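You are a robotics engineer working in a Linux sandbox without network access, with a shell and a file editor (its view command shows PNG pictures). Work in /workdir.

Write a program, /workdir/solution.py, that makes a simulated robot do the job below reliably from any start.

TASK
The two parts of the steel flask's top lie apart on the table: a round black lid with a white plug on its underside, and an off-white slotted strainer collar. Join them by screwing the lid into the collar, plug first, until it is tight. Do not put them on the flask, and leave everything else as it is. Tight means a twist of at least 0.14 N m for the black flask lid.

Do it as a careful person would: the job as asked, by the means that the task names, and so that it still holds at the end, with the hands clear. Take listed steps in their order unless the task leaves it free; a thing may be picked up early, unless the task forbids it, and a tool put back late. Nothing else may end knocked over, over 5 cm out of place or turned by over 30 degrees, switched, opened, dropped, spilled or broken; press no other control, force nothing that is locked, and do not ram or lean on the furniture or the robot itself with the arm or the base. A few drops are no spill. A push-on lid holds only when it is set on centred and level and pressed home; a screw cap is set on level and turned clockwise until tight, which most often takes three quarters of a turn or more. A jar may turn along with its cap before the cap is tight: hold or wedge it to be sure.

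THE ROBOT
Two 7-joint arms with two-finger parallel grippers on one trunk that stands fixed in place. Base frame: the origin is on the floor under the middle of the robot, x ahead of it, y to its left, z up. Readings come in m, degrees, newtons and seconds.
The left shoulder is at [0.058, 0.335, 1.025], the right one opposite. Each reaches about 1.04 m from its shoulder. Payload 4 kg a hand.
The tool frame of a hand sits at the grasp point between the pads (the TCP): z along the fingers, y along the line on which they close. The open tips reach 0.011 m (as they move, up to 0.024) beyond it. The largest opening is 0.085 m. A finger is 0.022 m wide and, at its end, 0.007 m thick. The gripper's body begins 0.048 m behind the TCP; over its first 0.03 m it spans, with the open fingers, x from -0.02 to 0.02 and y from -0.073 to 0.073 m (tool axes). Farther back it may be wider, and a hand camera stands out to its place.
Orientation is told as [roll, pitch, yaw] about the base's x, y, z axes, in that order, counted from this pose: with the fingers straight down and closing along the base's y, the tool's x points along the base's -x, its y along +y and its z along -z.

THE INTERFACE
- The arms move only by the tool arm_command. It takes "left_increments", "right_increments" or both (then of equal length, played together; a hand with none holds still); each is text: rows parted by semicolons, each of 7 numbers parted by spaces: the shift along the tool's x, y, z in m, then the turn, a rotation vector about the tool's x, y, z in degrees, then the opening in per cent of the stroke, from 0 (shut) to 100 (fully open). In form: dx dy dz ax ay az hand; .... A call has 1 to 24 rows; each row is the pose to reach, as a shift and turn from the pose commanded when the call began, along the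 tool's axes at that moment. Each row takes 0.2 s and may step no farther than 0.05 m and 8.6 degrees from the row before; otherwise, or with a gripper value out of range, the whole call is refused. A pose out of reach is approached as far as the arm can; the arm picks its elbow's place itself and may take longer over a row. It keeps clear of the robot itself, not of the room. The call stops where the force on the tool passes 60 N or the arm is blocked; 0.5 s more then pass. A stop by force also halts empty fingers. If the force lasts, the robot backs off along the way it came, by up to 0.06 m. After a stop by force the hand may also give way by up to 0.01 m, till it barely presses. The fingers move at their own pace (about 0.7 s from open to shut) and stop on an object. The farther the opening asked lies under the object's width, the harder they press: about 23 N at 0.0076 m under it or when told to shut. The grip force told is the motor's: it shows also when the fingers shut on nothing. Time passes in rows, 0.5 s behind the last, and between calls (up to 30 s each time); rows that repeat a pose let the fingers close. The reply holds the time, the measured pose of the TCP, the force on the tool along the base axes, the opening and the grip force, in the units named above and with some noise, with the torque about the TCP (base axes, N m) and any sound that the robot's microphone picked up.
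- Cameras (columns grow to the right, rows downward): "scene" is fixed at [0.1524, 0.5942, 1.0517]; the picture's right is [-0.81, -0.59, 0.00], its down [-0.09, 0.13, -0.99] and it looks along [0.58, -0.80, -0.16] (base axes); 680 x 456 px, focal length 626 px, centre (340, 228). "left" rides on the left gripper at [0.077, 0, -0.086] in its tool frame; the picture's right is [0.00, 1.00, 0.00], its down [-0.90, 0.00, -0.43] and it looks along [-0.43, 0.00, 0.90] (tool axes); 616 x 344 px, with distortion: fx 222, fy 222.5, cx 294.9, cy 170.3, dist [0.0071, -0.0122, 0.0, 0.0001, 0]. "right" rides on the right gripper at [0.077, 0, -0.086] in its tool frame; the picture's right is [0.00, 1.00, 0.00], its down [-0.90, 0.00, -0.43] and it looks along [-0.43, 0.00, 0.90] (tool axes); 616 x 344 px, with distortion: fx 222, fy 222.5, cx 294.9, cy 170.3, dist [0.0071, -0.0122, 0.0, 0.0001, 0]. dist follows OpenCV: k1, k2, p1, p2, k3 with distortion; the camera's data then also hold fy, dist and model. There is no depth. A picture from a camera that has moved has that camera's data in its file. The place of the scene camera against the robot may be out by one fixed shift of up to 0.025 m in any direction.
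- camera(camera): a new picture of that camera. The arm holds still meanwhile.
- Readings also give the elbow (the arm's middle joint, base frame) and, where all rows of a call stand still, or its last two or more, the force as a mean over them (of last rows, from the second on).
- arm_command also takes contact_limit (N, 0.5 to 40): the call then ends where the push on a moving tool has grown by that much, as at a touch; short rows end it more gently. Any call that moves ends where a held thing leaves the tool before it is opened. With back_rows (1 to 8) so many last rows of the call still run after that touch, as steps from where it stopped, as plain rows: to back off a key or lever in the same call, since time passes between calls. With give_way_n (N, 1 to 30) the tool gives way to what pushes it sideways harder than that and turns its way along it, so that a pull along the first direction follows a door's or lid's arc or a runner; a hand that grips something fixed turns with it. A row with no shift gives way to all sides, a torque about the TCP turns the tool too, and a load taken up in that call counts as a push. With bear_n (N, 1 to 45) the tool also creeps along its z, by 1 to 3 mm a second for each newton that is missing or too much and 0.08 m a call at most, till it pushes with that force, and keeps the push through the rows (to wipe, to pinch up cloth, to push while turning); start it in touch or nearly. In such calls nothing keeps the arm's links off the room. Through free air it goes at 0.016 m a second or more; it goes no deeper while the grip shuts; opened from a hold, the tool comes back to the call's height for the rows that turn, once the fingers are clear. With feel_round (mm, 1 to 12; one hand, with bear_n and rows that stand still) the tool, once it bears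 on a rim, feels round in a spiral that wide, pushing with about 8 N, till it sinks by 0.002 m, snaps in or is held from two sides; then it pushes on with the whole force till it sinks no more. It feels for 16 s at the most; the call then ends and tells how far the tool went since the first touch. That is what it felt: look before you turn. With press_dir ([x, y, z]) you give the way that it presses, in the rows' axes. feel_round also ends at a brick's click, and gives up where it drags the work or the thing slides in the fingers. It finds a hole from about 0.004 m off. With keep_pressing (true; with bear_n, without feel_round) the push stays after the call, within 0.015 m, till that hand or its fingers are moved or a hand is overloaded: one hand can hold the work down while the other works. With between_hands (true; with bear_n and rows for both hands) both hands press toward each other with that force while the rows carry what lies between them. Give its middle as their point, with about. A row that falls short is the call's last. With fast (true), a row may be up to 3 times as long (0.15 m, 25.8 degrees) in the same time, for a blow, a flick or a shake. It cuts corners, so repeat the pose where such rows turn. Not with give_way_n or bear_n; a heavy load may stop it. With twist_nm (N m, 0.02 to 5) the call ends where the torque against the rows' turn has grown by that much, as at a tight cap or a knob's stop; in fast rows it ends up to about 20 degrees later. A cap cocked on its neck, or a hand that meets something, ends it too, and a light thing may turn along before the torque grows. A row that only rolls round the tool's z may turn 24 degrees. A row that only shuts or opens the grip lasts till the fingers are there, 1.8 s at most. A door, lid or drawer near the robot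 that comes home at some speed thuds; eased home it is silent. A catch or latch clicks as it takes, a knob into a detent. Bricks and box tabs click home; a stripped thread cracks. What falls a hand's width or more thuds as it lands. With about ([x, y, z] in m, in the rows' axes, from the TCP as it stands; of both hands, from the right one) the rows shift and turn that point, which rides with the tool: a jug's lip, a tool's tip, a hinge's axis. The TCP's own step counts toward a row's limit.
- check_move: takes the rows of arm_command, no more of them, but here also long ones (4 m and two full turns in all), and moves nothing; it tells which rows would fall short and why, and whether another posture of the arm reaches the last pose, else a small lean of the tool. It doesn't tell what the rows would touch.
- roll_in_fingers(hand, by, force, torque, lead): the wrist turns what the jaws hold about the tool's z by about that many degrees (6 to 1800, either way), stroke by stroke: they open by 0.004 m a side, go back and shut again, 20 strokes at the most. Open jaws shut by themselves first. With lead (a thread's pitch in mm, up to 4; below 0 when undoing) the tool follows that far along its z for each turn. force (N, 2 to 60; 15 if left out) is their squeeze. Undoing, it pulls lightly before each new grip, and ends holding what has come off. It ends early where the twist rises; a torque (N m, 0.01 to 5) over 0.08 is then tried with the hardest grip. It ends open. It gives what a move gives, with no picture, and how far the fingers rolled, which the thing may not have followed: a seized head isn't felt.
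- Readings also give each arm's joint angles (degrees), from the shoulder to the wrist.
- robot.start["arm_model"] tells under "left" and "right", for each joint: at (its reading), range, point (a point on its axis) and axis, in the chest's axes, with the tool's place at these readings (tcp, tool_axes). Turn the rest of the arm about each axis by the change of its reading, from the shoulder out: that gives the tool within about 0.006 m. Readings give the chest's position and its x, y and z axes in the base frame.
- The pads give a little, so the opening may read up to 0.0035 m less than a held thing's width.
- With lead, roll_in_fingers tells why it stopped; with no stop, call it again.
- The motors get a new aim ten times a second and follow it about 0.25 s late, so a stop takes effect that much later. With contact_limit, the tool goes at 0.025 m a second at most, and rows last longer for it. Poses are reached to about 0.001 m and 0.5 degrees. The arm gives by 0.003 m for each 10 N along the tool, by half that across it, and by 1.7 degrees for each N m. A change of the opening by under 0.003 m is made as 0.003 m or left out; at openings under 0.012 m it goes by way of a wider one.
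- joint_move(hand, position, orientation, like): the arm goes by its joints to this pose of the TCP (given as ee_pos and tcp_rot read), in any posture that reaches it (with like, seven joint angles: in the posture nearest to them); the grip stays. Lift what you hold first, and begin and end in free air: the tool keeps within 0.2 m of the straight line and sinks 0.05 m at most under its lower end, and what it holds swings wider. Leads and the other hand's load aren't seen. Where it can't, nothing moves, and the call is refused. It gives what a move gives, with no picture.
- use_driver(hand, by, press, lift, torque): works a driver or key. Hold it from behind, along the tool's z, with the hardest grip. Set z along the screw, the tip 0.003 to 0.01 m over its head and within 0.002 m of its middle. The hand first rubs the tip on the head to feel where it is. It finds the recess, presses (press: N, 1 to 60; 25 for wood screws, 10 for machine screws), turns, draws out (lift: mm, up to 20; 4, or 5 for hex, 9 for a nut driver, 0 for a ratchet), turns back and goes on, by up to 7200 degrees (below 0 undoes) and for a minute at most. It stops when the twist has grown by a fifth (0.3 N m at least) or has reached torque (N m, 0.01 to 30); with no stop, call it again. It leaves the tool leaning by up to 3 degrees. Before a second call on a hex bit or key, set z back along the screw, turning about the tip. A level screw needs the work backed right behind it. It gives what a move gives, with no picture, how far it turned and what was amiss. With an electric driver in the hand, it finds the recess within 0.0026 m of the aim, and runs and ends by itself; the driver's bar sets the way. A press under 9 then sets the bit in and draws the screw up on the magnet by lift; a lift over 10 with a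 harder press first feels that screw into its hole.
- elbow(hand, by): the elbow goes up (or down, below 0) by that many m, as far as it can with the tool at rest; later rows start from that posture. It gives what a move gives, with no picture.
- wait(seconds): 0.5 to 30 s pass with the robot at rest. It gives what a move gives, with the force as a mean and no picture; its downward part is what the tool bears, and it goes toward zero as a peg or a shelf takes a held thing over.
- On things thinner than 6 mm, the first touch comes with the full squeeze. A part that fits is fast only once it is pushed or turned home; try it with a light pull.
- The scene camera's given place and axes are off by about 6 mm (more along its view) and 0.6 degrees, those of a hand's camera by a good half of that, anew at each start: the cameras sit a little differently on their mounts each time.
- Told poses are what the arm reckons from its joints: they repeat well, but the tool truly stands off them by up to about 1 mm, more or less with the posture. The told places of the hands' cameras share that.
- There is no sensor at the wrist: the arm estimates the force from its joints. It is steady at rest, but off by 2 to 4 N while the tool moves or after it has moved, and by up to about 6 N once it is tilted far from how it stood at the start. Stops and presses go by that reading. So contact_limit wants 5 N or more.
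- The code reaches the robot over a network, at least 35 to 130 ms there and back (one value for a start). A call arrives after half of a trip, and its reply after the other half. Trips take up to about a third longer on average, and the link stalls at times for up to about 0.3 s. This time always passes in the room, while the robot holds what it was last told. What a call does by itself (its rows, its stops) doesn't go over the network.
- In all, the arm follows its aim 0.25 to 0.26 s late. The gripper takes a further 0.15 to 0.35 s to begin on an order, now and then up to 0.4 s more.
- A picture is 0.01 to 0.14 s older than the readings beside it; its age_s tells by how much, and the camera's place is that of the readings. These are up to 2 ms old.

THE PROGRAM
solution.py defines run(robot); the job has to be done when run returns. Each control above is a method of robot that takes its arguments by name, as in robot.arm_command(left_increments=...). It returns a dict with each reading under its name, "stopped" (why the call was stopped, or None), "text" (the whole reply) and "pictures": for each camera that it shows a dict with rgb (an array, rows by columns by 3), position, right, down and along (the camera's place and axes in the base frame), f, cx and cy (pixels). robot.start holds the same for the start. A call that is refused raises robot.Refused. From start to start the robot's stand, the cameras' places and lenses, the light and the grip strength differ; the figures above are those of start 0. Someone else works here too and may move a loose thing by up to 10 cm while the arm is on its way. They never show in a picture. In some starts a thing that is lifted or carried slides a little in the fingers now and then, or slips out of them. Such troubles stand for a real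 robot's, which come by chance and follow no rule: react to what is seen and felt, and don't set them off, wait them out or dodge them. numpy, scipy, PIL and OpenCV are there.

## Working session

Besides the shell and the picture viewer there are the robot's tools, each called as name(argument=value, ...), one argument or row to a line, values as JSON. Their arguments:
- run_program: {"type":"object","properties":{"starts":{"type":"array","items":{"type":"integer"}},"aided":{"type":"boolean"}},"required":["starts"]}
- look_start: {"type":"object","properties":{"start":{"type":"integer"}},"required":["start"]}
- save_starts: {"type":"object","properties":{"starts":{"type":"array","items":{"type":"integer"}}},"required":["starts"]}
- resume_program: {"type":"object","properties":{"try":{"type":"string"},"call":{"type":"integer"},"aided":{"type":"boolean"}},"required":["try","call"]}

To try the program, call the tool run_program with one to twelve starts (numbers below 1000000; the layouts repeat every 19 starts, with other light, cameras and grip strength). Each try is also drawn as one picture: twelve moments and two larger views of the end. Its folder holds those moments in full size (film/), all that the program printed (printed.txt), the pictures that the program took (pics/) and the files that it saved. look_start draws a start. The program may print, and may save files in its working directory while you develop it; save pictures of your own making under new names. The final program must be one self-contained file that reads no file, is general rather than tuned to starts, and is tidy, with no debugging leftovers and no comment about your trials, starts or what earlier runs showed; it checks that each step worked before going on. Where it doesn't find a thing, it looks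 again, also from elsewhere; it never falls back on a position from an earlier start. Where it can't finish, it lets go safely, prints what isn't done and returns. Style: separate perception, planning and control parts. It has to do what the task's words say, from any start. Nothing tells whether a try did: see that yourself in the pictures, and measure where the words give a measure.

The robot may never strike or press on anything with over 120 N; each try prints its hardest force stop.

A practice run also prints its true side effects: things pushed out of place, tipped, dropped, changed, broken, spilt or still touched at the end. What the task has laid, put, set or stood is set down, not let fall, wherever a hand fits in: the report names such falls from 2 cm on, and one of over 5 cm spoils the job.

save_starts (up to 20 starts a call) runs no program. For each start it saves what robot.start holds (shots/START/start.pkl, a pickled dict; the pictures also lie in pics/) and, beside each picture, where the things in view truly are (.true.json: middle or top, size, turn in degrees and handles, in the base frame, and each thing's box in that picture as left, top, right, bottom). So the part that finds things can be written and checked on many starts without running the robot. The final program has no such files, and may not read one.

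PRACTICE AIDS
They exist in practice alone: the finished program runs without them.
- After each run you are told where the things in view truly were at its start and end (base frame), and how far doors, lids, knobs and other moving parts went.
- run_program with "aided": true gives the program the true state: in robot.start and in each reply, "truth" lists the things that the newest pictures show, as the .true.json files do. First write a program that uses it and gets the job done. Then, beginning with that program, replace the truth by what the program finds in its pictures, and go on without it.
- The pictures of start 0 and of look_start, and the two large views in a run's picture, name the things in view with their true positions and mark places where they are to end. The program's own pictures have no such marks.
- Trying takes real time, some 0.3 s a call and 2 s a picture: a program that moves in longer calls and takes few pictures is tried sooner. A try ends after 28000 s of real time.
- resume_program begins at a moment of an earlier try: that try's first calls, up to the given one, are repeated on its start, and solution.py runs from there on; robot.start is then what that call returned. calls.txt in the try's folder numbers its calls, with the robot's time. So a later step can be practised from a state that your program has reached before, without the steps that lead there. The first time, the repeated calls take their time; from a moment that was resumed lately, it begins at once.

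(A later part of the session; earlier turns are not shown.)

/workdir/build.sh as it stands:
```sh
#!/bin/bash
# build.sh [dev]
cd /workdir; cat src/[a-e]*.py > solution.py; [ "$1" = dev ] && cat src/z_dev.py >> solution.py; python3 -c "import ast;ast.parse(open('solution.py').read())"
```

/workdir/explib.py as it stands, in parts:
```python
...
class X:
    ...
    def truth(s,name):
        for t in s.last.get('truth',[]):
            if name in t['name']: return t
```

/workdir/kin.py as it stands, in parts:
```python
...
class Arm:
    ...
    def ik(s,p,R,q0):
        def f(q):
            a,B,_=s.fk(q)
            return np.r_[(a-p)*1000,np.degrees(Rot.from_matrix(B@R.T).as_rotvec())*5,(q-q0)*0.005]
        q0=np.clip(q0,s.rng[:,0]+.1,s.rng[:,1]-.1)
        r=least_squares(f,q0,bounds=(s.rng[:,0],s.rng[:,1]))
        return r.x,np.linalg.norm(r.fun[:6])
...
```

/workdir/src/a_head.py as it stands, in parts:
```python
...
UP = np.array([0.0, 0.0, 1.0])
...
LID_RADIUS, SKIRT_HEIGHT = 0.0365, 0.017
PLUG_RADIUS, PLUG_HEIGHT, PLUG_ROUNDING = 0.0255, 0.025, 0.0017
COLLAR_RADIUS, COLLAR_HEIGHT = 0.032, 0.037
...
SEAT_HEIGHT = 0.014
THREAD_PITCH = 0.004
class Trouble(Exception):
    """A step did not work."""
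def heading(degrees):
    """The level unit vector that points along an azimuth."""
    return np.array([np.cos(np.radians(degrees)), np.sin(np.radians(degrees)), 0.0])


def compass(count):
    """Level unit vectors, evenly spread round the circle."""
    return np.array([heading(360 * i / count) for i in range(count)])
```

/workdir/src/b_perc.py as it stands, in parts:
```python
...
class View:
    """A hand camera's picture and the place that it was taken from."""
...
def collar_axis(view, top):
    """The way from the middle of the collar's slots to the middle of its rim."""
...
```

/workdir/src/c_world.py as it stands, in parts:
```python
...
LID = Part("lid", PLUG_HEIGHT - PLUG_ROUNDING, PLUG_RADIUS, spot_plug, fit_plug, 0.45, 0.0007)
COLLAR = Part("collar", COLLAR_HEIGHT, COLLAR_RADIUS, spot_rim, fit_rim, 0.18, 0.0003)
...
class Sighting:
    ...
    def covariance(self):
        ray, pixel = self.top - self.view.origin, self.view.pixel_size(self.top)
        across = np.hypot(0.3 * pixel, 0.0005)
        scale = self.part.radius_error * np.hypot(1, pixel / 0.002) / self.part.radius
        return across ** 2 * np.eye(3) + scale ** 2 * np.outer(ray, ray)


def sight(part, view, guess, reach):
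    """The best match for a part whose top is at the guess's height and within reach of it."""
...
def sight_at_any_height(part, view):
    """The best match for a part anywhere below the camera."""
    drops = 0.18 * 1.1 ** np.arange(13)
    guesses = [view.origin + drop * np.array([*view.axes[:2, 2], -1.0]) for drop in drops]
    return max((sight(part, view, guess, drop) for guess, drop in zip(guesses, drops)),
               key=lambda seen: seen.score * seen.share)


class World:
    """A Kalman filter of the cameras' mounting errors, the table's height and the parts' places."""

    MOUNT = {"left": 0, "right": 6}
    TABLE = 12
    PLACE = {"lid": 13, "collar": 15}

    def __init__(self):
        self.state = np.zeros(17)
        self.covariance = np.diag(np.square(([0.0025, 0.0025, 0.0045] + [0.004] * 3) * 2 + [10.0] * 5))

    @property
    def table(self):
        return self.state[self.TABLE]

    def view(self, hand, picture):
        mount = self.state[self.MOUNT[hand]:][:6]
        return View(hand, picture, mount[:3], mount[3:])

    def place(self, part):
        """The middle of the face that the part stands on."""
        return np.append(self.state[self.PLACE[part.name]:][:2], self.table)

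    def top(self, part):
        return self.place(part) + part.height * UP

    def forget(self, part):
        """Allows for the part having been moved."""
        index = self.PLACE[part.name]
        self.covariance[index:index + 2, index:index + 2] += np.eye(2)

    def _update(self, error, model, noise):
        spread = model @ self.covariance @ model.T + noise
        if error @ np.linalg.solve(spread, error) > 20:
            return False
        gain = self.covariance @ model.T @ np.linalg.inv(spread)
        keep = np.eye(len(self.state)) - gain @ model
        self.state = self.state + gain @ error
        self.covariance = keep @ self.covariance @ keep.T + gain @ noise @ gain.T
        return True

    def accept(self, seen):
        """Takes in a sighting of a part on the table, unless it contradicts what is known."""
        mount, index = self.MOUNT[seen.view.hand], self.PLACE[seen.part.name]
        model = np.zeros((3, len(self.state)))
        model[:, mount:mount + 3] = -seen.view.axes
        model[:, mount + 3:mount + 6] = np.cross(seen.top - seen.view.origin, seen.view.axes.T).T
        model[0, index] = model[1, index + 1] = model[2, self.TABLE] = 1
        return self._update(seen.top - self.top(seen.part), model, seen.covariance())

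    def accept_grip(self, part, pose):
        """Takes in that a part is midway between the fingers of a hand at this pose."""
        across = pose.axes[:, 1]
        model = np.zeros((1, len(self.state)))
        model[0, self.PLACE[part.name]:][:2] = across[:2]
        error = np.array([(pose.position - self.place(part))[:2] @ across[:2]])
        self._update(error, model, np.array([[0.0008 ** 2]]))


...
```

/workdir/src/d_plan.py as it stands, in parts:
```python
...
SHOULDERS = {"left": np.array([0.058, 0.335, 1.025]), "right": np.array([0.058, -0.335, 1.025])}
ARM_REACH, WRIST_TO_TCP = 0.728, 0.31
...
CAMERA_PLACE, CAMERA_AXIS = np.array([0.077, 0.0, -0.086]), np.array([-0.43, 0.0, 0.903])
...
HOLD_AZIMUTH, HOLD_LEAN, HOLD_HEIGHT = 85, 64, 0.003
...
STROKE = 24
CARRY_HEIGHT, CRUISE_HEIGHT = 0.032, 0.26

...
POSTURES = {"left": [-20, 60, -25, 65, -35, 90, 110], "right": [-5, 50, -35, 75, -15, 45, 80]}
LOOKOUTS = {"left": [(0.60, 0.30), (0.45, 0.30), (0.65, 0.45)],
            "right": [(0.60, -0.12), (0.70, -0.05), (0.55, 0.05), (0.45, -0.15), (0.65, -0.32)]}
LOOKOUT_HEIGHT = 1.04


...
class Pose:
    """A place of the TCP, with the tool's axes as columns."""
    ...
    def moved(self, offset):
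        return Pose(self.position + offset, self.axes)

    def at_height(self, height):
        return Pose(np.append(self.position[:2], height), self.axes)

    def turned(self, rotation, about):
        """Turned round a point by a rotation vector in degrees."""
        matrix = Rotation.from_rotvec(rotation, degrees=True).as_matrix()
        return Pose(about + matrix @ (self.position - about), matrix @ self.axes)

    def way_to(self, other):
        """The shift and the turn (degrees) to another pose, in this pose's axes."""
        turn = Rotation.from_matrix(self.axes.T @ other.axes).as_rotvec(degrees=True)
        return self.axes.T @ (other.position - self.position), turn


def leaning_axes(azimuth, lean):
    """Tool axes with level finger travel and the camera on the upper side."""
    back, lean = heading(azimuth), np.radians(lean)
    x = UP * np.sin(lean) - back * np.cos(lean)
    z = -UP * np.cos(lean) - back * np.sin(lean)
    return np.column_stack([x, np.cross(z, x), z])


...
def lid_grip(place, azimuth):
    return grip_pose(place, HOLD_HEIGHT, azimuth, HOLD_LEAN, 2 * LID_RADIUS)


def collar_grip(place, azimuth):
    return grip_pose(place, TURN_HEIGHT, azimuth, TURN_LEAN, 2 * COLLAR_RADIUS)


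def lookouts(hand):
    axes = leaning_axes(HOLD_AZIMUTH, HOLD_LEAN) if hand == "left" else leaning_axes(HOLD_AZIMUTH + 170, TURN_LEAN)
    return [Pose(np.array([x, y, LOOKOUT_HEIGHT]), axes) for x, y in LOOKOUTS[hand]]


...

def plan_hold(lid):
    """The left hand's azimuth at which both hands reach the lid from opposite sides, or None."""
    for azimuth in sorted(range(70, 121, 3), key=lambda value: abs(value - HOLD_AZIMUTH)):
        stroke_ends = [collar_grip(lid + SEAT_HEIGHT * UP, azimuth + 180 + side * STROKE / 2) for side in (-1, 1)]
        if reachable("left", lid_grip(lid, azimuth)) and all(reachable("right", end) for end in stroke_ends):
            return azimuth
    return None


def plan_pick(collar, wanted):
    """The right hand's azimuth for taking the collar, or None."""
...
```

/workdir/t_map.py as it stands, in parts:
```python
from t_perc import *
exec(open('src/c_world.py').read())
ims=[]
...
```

```bash
cd /workdir && mkdir -p old && cp -r src old/src_v1
python3 - <<'E'
s=open('src/c_world.py').read()
s=s[:s.index('class World:')]+'''class World:
    """A Kalman filter of the cameras' mounting errors, the table's height and the parts' places."""

    MOUNT = {"left": 0, "right": 6}
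    TABLE = 12
    PLACE = {"lid": 13, "collar": 16}

    def __init__(self):
        mount, place = [0.0025, 0.0025, 0.0045] + [0.004] * 3, [10.0, 10.0, 0.0]
        self.covariance = np.diag(np.square(2 * mount + [10.0] + 2 * place))
        self.state = np.zeros(len(self.covariance))

    @property
    def table(self):
        return self.state[self.TABLE]

    @property
    def table_error(self):
        return np.sqrt(self.covariance[self.TABLE, self.TABLE])

    def view(self, hand, picture):
        mount = self.state[self.MOUNT[hand]:][:6]
        return View(hand, picture, mount[:3], mount[3:])

    def place(self, part):
        """The middle of the face that the part stands on."""
        return self.state[self.PLACE[part.name]:][:3] + self.table * UP

    def top(self, part):
        return self.place(part) + part.height * UP

    def forget(self, part, lifted=False):
        """Allows for the part having been moved over the table, or also off its surface."""
        index = self.PLACE[part.name]
        self.covariance[index:index + 3, index:index + 3] += np.diag([1.0, 1.0, float(lifted)])

    def _update(self, error, model, noise):
        spread = model @ self.covariance @ model.T + noise
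        if error @ np.linalg.solve(spread, error) > 20:
            return False
        gain = self.covariance @ model.T @ np.linalg.inv(spread)
        keep = np.eye(len(self.state)) - gain @ model
        self.state = self.state + gain @ error
        self.covariance = keep @ self.covariance @ keep.T + gain @ noise @ gain.T
        return True

    def accept(self, seen):
        """Takes in a sighting, unless it contradicts what is known."""
        mount, index = self.MOUNT[seen.view.hand], self.PLACE[seen.part.name]
        model = np.zeros((3, len(self.state)))
        model[:, mount:mount + 3] = -seen.view.axes
        model[:, mount + 3:mount + 6] = np.cross(seen.top - seen.view.origin, seen.view.axes.T).T
        model[:, index:index + 3] = np.eye(3)
        model[2, self.TABLE] = 1
        return self._update(seen.top - self.top(seen.part), model, seen.covariance())

    def accept_grip(self, part, pose):
        """Takes in that closing fingers have pushed a part to the middle between them."""
        index, across = self.PLACE[part.name], pose.axes[:2, 1]
        self.covariance[index:index + 2, index:index + 2] += 0.01 ** 2 * np.outer(across, across) + 0.002 ** 2 * np.eye(2)
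        model = np.zeros((1, len(self.state)))
        model[0, index:index + 2] = across
        error = np.array([(pose.position - self.place(part))[:2] @ across])
        self._update(error, model, np.array([[0.0008 ** 2]]))


'''
open('src/c_world.py','w').write(s)

s=open('src/d_plan.py').read()
s=s.replace('CARRY_HEIGHT, CRUISE_HEIGHT = 0.032, 0.26','CARRY_HEIGHT, CRUISE_HEIGHT = 0.034, 0.26\nGATE_DISTANCE = 0.08')
s=s.replace('''LOOKOUTS = {"left": [(0.60, 0.30), (0.45, 0.30), (0.65, 0.45)],
            "right": [(0.60, -0.12), (0.70, -0.05), (0.55, 0.05), (0.45, -0.15), (0.65, -0.32)]}
LOOKOUT_HEIGHT = 1.04
''','''LOOKOUTS = {"left": [(0.62, 0.30, 85, 60), (0.70, 0.20, 110, 45), (0.55, 0.20, 100, 30), (0.65, 0.42, 110, 35)],
            "right": [(0.62, -0.12, 255, 45), (0.72, -0.05, 255, 45), (0.58, 0.05, 255, 40),
                      (0.50, -0.15, 255, 25), (0.68, -0.32, 255, 35)]}
LOOKOUT_HEIGHT = 1.04
SURVEY_VIEWS = [(150, 25), (85, 0)]
''')
a=s.index('def lookouts(hand):'); b=s.index('def plan_hold(')
s=s[:a]+'''def overreach(hand, pose):
    """The level shift by which a pose lies beyond the arm's reach."""
    arm = pose.position - WRIST_TO_TCP * pose.axes[:, 2] - SHOULDERS[hand]
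    share = np.sqrt(ARM_REACH ** 2 - arm[2] ** 2) / np.hypot(arm[0], arm[1])
    return max(1 - share, 0) * np.append(arm[:2], 0)


def reachable(hand, pose):
    return not overreach(hand, pose).any()


def drawn_in(hand, pose):
    """The pose, drawn toward the shoulder as far as the arm's reach demands."""
    return pose.moved(-overreach(hand, pose))


def lookouts(hand):
    return [drawn_in(hand, Pose(np.array([x, y, LOOKOUT_HEIGHT]), leaning_axes(azimuth, lean)))
            for x, y, azimuth, lean in LOOKOUTS[hand]]


def viewpoint(hand, target, azimuth, lean):
    """A pose from which the hand's camera looks at a point."""
    axes = leaning_axes(azimuth, lean)
    return drawn_in(hand, Pose(target - axes @ (CAMERA_PLACE + 0.26 * CAMERA_AXIS), axes))


'''+s[b:]
open('src/d_plan.py','w').write(s)
E
cat > src/e_ctrl.py <<'E'
# ------------------------------------------------------------------- control

OPEN, LOOSE, SHUT = 100, 88, 0
TOUCH_FORCE = 6.0
TIGHT_TWIST = 0.4
LEAST_TURN, MOST_TURN = 200, 560
ATTEMPTS = 6
FINGERS_DOWN = np.diag([-1.0, 1.0, -1.0])


class Rig:
    """The robot and its newest readings."""

    def __init__(self, robot):
        self.robot = robot
        self.readings = dict(robot.start)

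    def call(self, control, **arguments):
        try:
            reply = getattr(self.robot, control)(**arguments)
        except self.robot.Refused as refusal:
            raise Trouble(f"the robot refused a call: {refusal}") from refusal
        self.readings.update(reply)
        return reply


class Hand:
    """One arm with its gripper and camera."""

    def __init__(self, rig, side):
        self.rig, self.side, self.opening = rig, side, OPEN
        self.lifted_from = None

    def read(self, name):
        return self.rig.readings[f"{self.side}_{name}"]

    @property
    def pose(self):
        axes = Rotation.from_euler("xyz", self.read("tcp_rot"), degrees=True).as_matrix() @ FINGERS_DOWN
        return Pose(np.array(self.read("ee_pos")), axes)

    def picture(self):
        return self.rig.call("camera", camera=self.side)["pictures"][self.side]

    def holds(self, radius):
        return self.opening == SHUT and abs(self.read("opening") - 2 * radius) < 0.006

    def _rows(self, ways):
        text = "; ".join(" ".join(f"{value:.5f}" for value in (*shift, *turn, self.opening)) for shift, turn in ways)
        return {f"{self.side}_increments": text}

    def play(self, ways, **options):
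        """Runs shifts and turns from the present pose; tells whether the call was stopped."""
        return bool(self.rig.call("arm_command", **self._rows(ways), **options)["stopped"])

    def grip(self, opening):
        self.opening = opening
        self.play([(np.zeros(3), np.zeros(3))])

    def is_at(self, target, distance, degrees):
        shift, turn = self.pose.way_to(target)
        return np.linalg.norm(shift) < distance and np.linalg.norm(turn) < degrees

    def glide(self, target, step, **options):
        """Goes straight toward a pose; tells whether it was stopped."""
        for _ in range(4):
            shift, turn = self.pose.way_to(target)
            count = max(1, int(np.ceil(max(np.linalg.norm(shift) / step, np.linalg.norm(turn) / 7))))
            stopped = self.play([(shift * i / count, turn * i / count) for i in range(1, min(count, 24) + 1)],
                                **options)
            if stopped or count <= 24:
                break
        return stopped

    def move(self, target, step=0.03, **options):
        """Goes straight to a pose through free air."""
        if self.is_at(target, 0.0004, 0.4):
            return
        if self.glide(target, step, **options):
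            raise Trouble(f"the {self.side} hand was stopped on its way")
        if not self.is_at(target, 0.006, 4):
            raise Trouble(f"the {self.side} hand fell short of a pose")

    def lower(self, depth, step):
        """Goes slowly down, till it touches something at the most; gives the depth that was left."""
        target = self.pose.moved(-depth * UP)
        self.glide(target, step, contact_limit=TOUCH_FORCE)
        return self.pose.position[2] - target.position[2]

    def rise_to(self, height):
        if self.pose.position[2] < height - 0.005:
            self.glide(drawn_in(self.side, self.pose.at_height(height)), 0.03)

    def go_home(self):
        """Rises, and goes by the joints to the first lookout, into the working posture."""
        self.rise_to(LOOKOUT_HEIGHT)
        home = lookouts(self.side)[0]
        angles = Rotation.from_matrix(home.axes @ FINGERS_DOWN).as_euler("xyz", degrees=True)
        self.rig.call("joint_move", hand=self.side, position=home.position.tolist(),
                      orientation=angles.tolist(), like=POSTURES[self.side])
        self.move(home)

    def travel(self, target, cruise):
        """Rises to a safe height, crosses, and comes down to a pose; tells whether that was in reach."""
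        self.rise_to(cruise)
        corners = [drawn_in(self.side, target.at_height(max(cruise, target.position[2]))), target]
        ways = [self.pose.way_to(corner) for corner in corners]
        if "fall short" in self.rig.call("check_move", **self._rows(ways))["text"]:
            return False
        for corner in corners:
            self.move(corner)
        return True

    def screw(self, axis, degrees, step, **options):
        """Turns clockwise round an upright axis, bearing lightly on the thread; gives the degrees turned."""
        start = self.pose
        count = int(np.ceil(abs(degrees) / step))
        sink = THREAD_PITCH * degrees / 360 + 0.0007 * abs(degrees) / STROKE
        self.play([start.way_to(start.turned(-UP * degrees * i / count, axis).moved(-UP * sink * i / count))
                   for i in range(1, count + 1)], **options)
        return -float(start.axes @ start.way_to(self.pose)[1] @ UP)

    def let_go(self):
        """Opens the fingers, after setting a lifted part down where it was taken."""
        if self.lifted_from and self.read("opening") > 0.02:
            self.rise_to(self.lifted_from.position[2] + CARRY_HEIGHT)
            self.glide(self.lifted_from.moved(CARRY_HEIGHT * UP), 0.015)
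            self.lower(CARRY_HEIGHT + 0.002, 0.004)
        self.lifted_from = None
        self.grip(OPEN)


def attempt(step, recover):
    """Does a step, and after each failure recovers and tries it again."""
    for count in range(1, ATTEMPTS + 1):
        try:
            if count > 1:
                recover()
            return step()
        except Trouble as trouble:
            if count == ATTEMPTS:
                raise
            print(f"Trying again: {trouble}.")


class Job:
    """The steps of the task."""

    def __init__(self, robot):
        self.rig = Rig(robot)
        self.left, self.right = Hand(self.rig, "left"), Hand(self.rig, "right")
        self.world = World()
        self.hold_azimuth = HOLD_AZIMUTH
        self.turned = 0.0

    @property
    def cruise(self):
        return self.world.table + CRUISE_HEIGHT

    @property
    def turn_azimuth(self):
        return self.hold_azimuth + 180

    def do(self):
        attempt(self.survey, self.clear_hands)
        attempt(self.hold_lid, self.find_lid_again)
        twist = attempt(self.join, self.find_collar_again)
        self.clear_hands()
        self.search(COLLAR, [self.right])
        if not self.collar_is_on():
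            raise Trouble("the collar does not sit on the lid")
        print(f"Done: tight after {self.turned:.0f} degrees, at a twist of {twist:.2f} N m.")

    def clear_hands(self):
        for hand in (self.right, self.left):
            hand.let_go()
            hand.rise_to(LOOKOUT_HEIGHT)

    # Looking

    def locate(self, part, hand, picture, reach=0.13):
        """Looks for a part in a picture, also where it may have been moved to."""
        seen = sight(part, self.world.view(hand.side, picture), self.world.top(part), reach)
        if not seen.sure:
            return False
        if self.world.accept(seen):
            return True
        self.world.forget(part)
        return self.world.accept(seen)

    def confirm(self, part, hand, picture):
        """Refines the estimates if a part shows cleanly where it is expected."""
        seen = sight(part, self.world.view(hand.side, picture), self.world.top(part), 0.025)
        if seen.clean:
            self.world.accept(seen)

    def search(self, part, hands):
        """Looks for a part from over each hand's place, then from one lookout after another."""
        self.world.forget(part)
        for hand in hands:
            for lookout in [drawn_in(hand.side, hand.pose.at_height(LOOKOUT_HEIGHT))] + lookouts(hand.side):
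                if hand.travel(lookout, LOOKOUT_HEIGHT):
                    seen = sight_at_any_height(part, self.world.view(hand.side, hand.picture()))
                    if seen.sure and self.world.accept(seen):
                        hand.go_home()
                        return
            hand.go_home()
        raise Trouble(f"the {part.name} is not to be seen")

    def survey(self):
        """Finds both parts, and looks at them from several sides to calibrate the cameras."""
        self.world = World()
        for hand in (self.left, self.right):
            hand.rise_to(LOOKOUT_HEIGHT)
        for hand in (self.left, self.right):
            hand.go_home()
        self.search(LID, [self.left, self.right])
        self.search(COLLAR, [self.right, self.left])
        self.confirm(LID, self.right, self.right.picture())
        for azimuth, lean in SURVEY_VIEWS:
            if self.left.travel(viewpoint("left", self.world.top(LID), azimuth, lean), self.cruise):
                picture = self.left.picture()
                self.locate(LID, self.left, picture)
                self.confirm(COLLAR, self.left, picture)
        for hand in (self.right, self.left):
            for part in (LID, COLLAR):
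                self.confirm(part, hand, self.rig.robot.start["pictures"][hand.side])
        if self.world.table_error > 0.003:
            raise Trouble("the table's height is unsure")

    def find_lid_again(self):
        self.left.let_go()
        self.search(LID, [self.left, self.right])

    def find_collar_again(self):
        self.right.let_go()
        self.search(COLLAR, [self.right])
        if not self.left.holds(LID_RADIUS):
            raise Trouble("the lid has left the fingers")

    def collar_is_on(self):
        offset = self.world.place(COLLAR) - self.world.place(LID)
        return np.hypot(offset[0], offset[1]) < 0.008 and offset[2] < (SEAT_HEIGHT + PLUG_HEIGHT) / 2

    # Gripping

    def go_over(self, hand, pose):
        if not hand.travel(drawn_in(hand.side, pose.moved(0.10 * UP)), self.cruise):
            raise Trouble(f"the {hand.side} arm cannot reach a pose")

    def check_in_place(self, hand, part):
        before = self.world.place(part)
        if not self.locate(part, hand, hand.picture()):
            raise Trouble(f"the {part.name} is not where it was")
        if np.linalg.norm(self.world.place(part) - before) > 0.012:
            raise Trouble(f"the {part.name} has been moved")

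    def take(self, hand, part, grip_at, radius):
        """Comes down on a part, checking on the way that it is still there, and grips it."""
        hover = 0.045
        self.go_over(hand, grip_at(self.world.place(part)))
        for _ in range(2):
            self.check_in_place(hand, part)
            hand.move(grip_at(self.world.place(part)).moved(hover * UP))
        short = hand.lower(hover, 0.005)
        if short > 0.005:
            raise Trouble(f"the {hand.side} hand met something over the {part.name}")
        if short > 0.001:
            hand.move(hand.pose.moved(0.0015 * UP))
        self.check_in_place(hand, part)
        hand.grip(SHUT)
        if not hand.holds(radius):
            raise Trouble(f"the {hand.side} hand missed the {part.name}")
        self.world.accept_grip(part, hand.pose)

    def hold_lid(self):
        azimuth = plan_hold(self.world.place(LID))
        if azimuth is None:
            raise Trouble("the lid is out of reach")
        self.hold_azimuth = azimuth
        self.take(self.left, LID, lambda place: lid_grip(place, azimuth), LID_RADIUS)

    # Setting the collar on

    def join(self):
        if self.collar_is_on():
            self.take(self.right, COLLAR, lambda place: collar_grip(place, self.turn_azimuth), COLLAR_RADIUS)
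        else:
            self.sight_plug()
            self.set_on(self.pick_collar())
        return self.tighten()

    def sight_plug(self):
        """Looks at the held lid with the camera that will guide the collar."""
        self.go_over(self.right, collar_grip(self.world.place(LID), self.turn_azimuth))
        self.confirm(LID, self.right, self.right.picture())

    def collar_in_hand(self, expected):
        """The middle of the held collar's rim in tool axes, and the collar's axis."""
        view, pose = self.world.view("right", self.right.picture()), self.right.pose
        if not self.right.holds(COLLAR_RADIUS):
            raise Trouble("the collar slipped out")
        seen = sight(COLLAR, view, pose.to_base(expected), 0.02)
        if not seen.sure:
            raise Trouble("the collar does not sit right in the fingers")
        return pose.to_tool(seen.top), collar_axis(view, seen.top)

    def pick_collar(self):
        """Grips and lifts the collar; gives where its rim is in tool axes."""
        right = self.right
        azimuth = plan_pick(self.world.place(COLLAR), self.turn_azimuth - 10)
        if azimuth is None:
            raise Trouble("the collar is out of reach")
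        self.take(right, COLLAR, lambda place: collar_grip(place, azimuth), COLLAR_RADIUS)
        rim = right.pose.to_tool(self.world.top(COLLAR))
        self.world.forget(COLLAR, lifted=True)
        right.lifted_from = right.pose
        right.move(right.pose.moved(CARRY_HEIGHT * UP), 0.012)
        return rim

    def line_up(self, rim, aim):
        """Brings the held collar upright, with its foot at a point; gives where its rim is in tool axes."""
        for _ in range(4):
            rim, axis = self.collar_in_hand(rim)
            pose = self.right.pose
            tilt = np.degrees(np.cross(axis, UP)) @ pose.axes[:, 1]
            righting = pose.axes[:, 1] * tilt * (abs(tilt) > 3)
            foot = pose.to_base(rim) - COLLAR_HEIGHT * Rotation.from_rotvec(-righting, degrees=True).apply(UP)
            if np.linalg.norm(aim - foot) < 0.0012 and not righting.any():
                break
            self.right.move(pose.turned(righting, foot).moved(aim - foot), 0.012)
        return rim

    def set_on(self, rim):
        """Carries the collar to the lid from the side away from the left hand, and lowers it over the plug."""
        right, lid = self.right, self.world.place(LID)
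        gate = lid + GATE_DISTANCE * heading(self.turn_azimuth) + CARRY_HEIGHT * UP
        right.move(collar_grip(gate, self.turn_azimuth), 0.015)
        hover = PLUG_HEIGHT + 0.007
        for nudge in [np.zeros(3), *(0.0025 * compass(4))]:
            rim = self.line_up(rim, lid + nudge + hover * UP)
            depth = hover - SEAT_HEIGHT + 0.004
            short = right.lower(depth, 0.002)
            if not right.holds(COLLAR_RADIUS):
                raise Trouble("the collar slipped out")
            if short < 0.004 + (PLUG_HEIGHT - SEAT_HEIGHT) / 2:
                right.lifted_from, self.turned = None, 0.0
                return
            right.move(right.pose.moved((depth - short) * UP), 0.005)
        raise Trouble("the collar does not go over the plug")

    # Screwing

    def twist(self):
        """The clockwise twist between the hands, with their readings' offset."""
        return (self.right.read("ft_torque")[2] - self.left.read("ft_torque")[2]) / 2

    def regrip(self, side):
        """Takes the seated collar anew at the start (1) or end (-1) of a clockwise stroke."""
        self.right.grip(LOOSE)
        sunk = THREAD_PITCH * np.clip(self.turned / 360, 0, 1)
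        seat = self.world.place(LID) + (SEAT_HEIGHT - sunk) * UP
        self.right.move(collar_grip(seat, self.turn_azimuth + side * STROKE / 2))
        unloaded = self.twist()
        self.right.grip(SHUT)
        if not (self.right.holds(COLLAR_RADIUS) and self.left.holds(LID_RADIUS)):
            raise Trouble("a part has left the fingers")
        return unloaded

    def tighten(self):
        """Turns the collar till two strokes in a row end at a firm stop; gives the twist there."""
        lid, idle, stops = self.world.place(LID), [], 0
        while stops < 2:
            if self.turned > MOST_TURN:
                raise Trouble("the thread does not come to a stop")
            unloaded = self.regrip(1)
            offset = np.median(idle[-7:] or [unloaded])
            swept = self.right.screw(lid, STROKE, 3, twist_nm=TIGHT_TWIST)
            for _ in range(int((STROKE - swept) / 2)):
                if self.twist() - offset >= TIGHT_TWIST:
                    break
                swept += self.right.screw(lid, 2, 2)
            twist = self.twist() - offset
            self.turned += swept
            if twist >= TIGHT_TWIST:
                stops += 1
            else:
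                stops = 0
                idle.append(self.twist())
            self.note(f"{swept:.0f}:{twist:.2f}")
        if self.turned < LEAST_TURN:
            self.back_off()
            raise Trouble("the collar jammed before the thread's end")
        return twist

    def back_off(self):
        """Undoes the turns made so far, and a little more."""
        for _ in range(int(self.turned / STROKE) + 2):
            self.regrip(-1)
            self.turned += self.right.screw(self.world.place(LID), -STROKE, 3, twist_nm=1.0)
        self.turned = 0.0

    def note(self, text):
        pass


def run(robot):
    job = Job(robot)
    try:
        job.do()
    except Trouble as trouble:
        print(f"Not done: the lid is not screwed tight into the collar, because {trouble}.")
        job.clear_hands()
E
python3 - <<'E'
s=open('/workdir/src/d_plan.py').read()
s=s.replace('''    def way_to(self, other):''','''    def to_base(self, point):
        return self.position + self.axes @ point

    def to_tool(self, point):
        return self.axes.T @ (point - self.position)

    def way_to(self, other):''').replace("return self.axes.T @ (other.position - self.position), turn","return self.to_tool(other.position), turn")
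open('/workdir/src/d_plan.py','w').write(s)
E
cat > src/z_dev.py <<'E'


# ======== dev only
import pickle as _pk
_run=run
class _Spy:
    def __init__(s,robot):
        s.r=robot; s.start=robot.start; s.Refused=robot.Refused; s.n=0; s.truth={}; s.log=[]; s.held=False; s.hook=None; s.see(robot.start,None); s.first=dict(s.truth)
        _pk.dump({k:v for k,v in robot.start.items()},open('start.pkl','wb'))
    def see(s,r,cam):
        for a in r.get('truth',[]):
            n=a['name']; c=np.array(a['centre'])
            if cam and n in s.truth and np.linalg.norm(c-s.truth[n][0])>0.012 and not ('collar' in n and s.held): print('MOVED',len(s.log),n,s.truth[n][0],c,a.get('tilt'))
            s.truth[n]=(c,a.get('tilt'),a.get('yaw'))
    def __getattr__(s,name):
        def f(**k):
            r=getattr(s.r,name)(**k)
            if 'right_opening' in r: s.held=.05<r['right_opening']<.08
            s.log.append((name,k,{a:b for a,b in r.items() if a not in('pictures','truth')}))
            if name=='camera':
                s.n+=1; s.see(r,k['camera'])
                t={n:(list(v[0]),v[1],v[2]) for m,v in s.truth.items() for n in('collar','black') if n in m}
                _pk.dump(dict(pic=r['pictures'][k['camera']],cam=k['camera'],truth=t,all=r.get('truth'),call=len(s.log)),open(f'shot{s.n:02d}_x.pkl','wb'))
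            if name=='check_move' and 'fall short' in r['text']: print('SHORT',len(s.log),r['text'][:100])
            if r.get('stopped') and 'changed by' not in r['stopped'] and 'twist' not in r['stopped'] and 'torque' not in r['stopped']: print('STOP',len(s.log),r['stopped'][:90])
            return r
        return f
    def t(s,n): return [v for m,v in s.truth.items() if n in m][0]
def run(robot):
    spy=_Spy(robot); notes=[]
    Job.note=lambda self,t: notes.append(t)
    def wrap(name):
        f=getattr(Job,name)
        def g(self,*a,**k):
            try: return f(self,*a,**k)
            finally:
                if spy.truth:
                    if name in('set_on','tighten'): spy.camera(camera='right')
                    w=self.world; e=lambda p,n:'%.1f,%.1f'%tuple((w.place(p)-spy.t(n)[0])[:2]*1000)
                    c,l=spy.t('collar'),spy.t('black')
                    if name=='survey': print(name,len(spy.log),'T%.1f+-%.1f'%((w.table-.74)*1000,w.table_error*1000),'lid',e(LID,'black'),'col',e(COLLAR,'collar'))
                    elif name=='hold_lid': print(name,len(spy.log),'lid',e(LID,'black'),self.left.read('finger_force'),self.left.pose.position[2])
                    else: print(name,len(spy.log),'T%.1f'%((w.table-.74)*1000),'lid',e(LID,'black'),'c-l %.0f,%.0f,%.0f'%tuple((c[0]-l[0])*1000),c[1],l[1],'rel',(l[2]-c[2])%360)
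        setattr(Job,name,g)
    for n in('survey','hold_lid','set_on','tighten'): wrap(n)
    try: _run(spy)
    finally:
        print(len(notes),' '.join(notes[-4:])); _pk.dump(spy.log,open('log.pkl','wb'))
E
./build.sh dev
cat > t_reach.py <<'E'
import pickle
exec(''.join(open(f'src/{n}.py').read() for n in('a_head','b_perc','c_world','d_plan')))
from kin import Arm
np.set_printoptions(precision=0,suppress=True,linewidth=200)
st=pickle.load(open('shots/3/start.pkl','rb')); A={h:Arm(st,h) for h in('left','right')}
print(A['left'].rng.tolist())
for h in A:
    for p in lookouts(h):
        q,e=A[h].ik(p.position,p.axes,np.array(POSTURES[h],float)); print(h,(p.position*100).round(),q,round(e,1))
for lid in [(.644,.078),(.694,.078),(.694,.128),(.76,.03),(.6,.03)]:
    for az,l in SURVEY_VIEWS:
        p=viewpoint('left',np.r_[lid,.763],az,l)
        for pp in (drawn_in('left',p.at_height(1.0)),p):
            q,e=A['left'].ik(pp.position,pp.axes,np.array(POSTURES['left'],float)); print(lid,az,(pp.position*100).round(),q,round(e,1))
print('hold azimuth map'); 
for y in np.arange(.2,-.16,-.03): print('%5.2f'%y,' '.join('%4s'%plan_hold(np.array([x,y,.74])) for x in np.arange(.6,.84,.02)),'|',' '.join('%4s'%plan_pick(np.array([x,y,.74]),255) for x in np.arange(.7,.86,.02)))
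E
python3 t_reach.py
```

```text
[[-175.0, 175.0], [-126.0, 126.0], [-175.0, 175.0], [2.0, 145.0], [-175.0, 175.0], [-117.0, 117.0], [-175.0, 175.0]]
left [ 62.  30. 104.] [-32.  54. -24.  55. -36.  96. 111.] 0.0
left [ 70.  20. 104.] [-15.  41. -16.  66. -37.  65.  88.] 0.0
left [ 55.  20. 104.] [-14.  24. -17.  85. -25.  67.  88.] 0.0
left [ 65.  42. 104.] [-31.  42. -11.  57. -28.  84.  96.] 0.0
right [ 62. -12. 104.] [-23.  37. -40.  82. -24.  52.  81.] 0.0
right [ 72.  -5. 104.] [ -7.  49. -33.  55. -17.  60.  70.] 0.0
right [ 58.   5. 104.] [  3.  34. -31.  80. -18.  44.  59.] 0.0
right [ 50. -15. 104.] [-15.  19. -30.  94. -15.  59.  69.] 0.0
right [ 68. -32. 104.] [-28.  46. -31.  54. -13.  79.  84.] 0.0
(0.644, 0.078) 150 [ 62.   9. 100.] [ 29.  26.  13.  87. -15.  43.  19.] 0.0
(0.644, 0.078) 150 [62.  9. 91.] [ 35.  33.  21.  95. -31.  32.  34.] 0.0
(0.644, 0.078) 85 [ 64.   4. 100.] [27. 53.  2. 32. -1. 96. 69.] 0.0
(0.644, 0.078) 85 [64.  4. 91.] [27. 53.  2. 46. -2. 80. 70.] 0.0
(0.694, 0.078) 150 [ 67.   9. 100.] [ 28.  32.  15.  77. -18.  48.  22.] 0.0
(0.694, 0.078) 150 [67.  9. 91.] [ 31.  38.  21.  85. -30.  37.  33.] 0.0
(0.694, 0.078) 85 [ 67.   5. 100.] [ 25.  58.   4.  20.  -3. 102.  71.] 0.0
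(0.694, 0.078) 85 [69.  4. 91.] [25. 64.  4. 23. -4. 93. 72.] 0.0
(0.694, 0.128) 150 [ 67.  14. 100.] [ 21.  30.  12.  80. -19.  48.  28.] 0.0
(0.694, 0.128) 150 [67. 14. 91.] [ 25.  36.  18.  88. -31.  36.  40.] 0.0
(0.694, 0.128) 85 [ 68.  10. 100.] [ 21.  58.   4.  20.  -3. 102.  75.] 0.0
(0.694, 0.128) 85 [69.  9. 91.] [21. 59.  3. 35. -3. 86. 75.] 0.0
(0.76, 0.03) 150 [ 73.   5. 100.] [ 28.  44.  16.  56. -19.  58.  18.] 0.0
(0.76, 0.03) 150 [73.  5. 91.] [ 31.  48.  21.  65. -27.  46.  25.] 0.0
(0.76, 0.03) 85 [ 66.   4. 100.] [ 26.  58.   4.  20.  -3. 102.  70.] 0.0
(0.76, 0.03) 85 [69.  3. 91.] [26. 66.  5. 20. -4. 94. 70.] 0.0
(0.6, 0.03) 150 [ 57.   5. 100.] [ 38.  24.  13.  91. -10.  41.   9.] 0.0
(0.6, 0.03) 150 [57.  5. 91.] [ 46.  31.  26.  99. -30.  30.  27.] 0.0
(0.6, 0.03) 85 [ 60.  -0. 100.] [32. 49.  0. 39. -0. 92. 63.] 0.0
(0.6, 0.03) 85 [60. -0. 91.] [32. 51.  1. 52. -1. 77. 64.] 0.0
hold azimuth map
 0.20   85   85   85   85   85   82 None None None None None None |  255  255  255  255  250  245  235  225 None
 0.17   85   85   85   85   85   85 None None None None None None |  255  255  255  255  255  250  240  235  220
 0.14   85   85   85   85   85   85   82 None None None None None |  255  255  255  255  255  250  245  240  230
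 0.11   85   85   85   85   85   85   85 None None None None None |  255  255  255  255  255  255  250  245  235
 0.08   85   85   85   85   85   85   85 None None None None None |  255  255  255  255  255  255  250  245  240
 0.05   85   85   85   85   85   85   85   85 None None None None |  255  255  255  255  255  255  255  250  240
 0.02   85   85   85   85   85   85   85   85 None None None None |  255  255  255  255  255  255  255  250  245
-0.01   85   85   85   85   85   85   85   85 None None None None |  255  255  255  255  255  255  255  250  245
-0.04   85   85   85   85   85   85   85   85 None None None None |  255  255  255  255  255  255  255  255  245
-0.07   85   85   85   85   85   85   85   88 None None None None |  255  255  255  255  255  255  255  255  250
-0.10   85   85   85   85   85   85   85   88 None None None None |  255  255  255  255  255  255  255  255  250
-0.13   85   85   85   85   85   85   85   88 None None None None |  255  255  255  255  255  255  255  255  250
```

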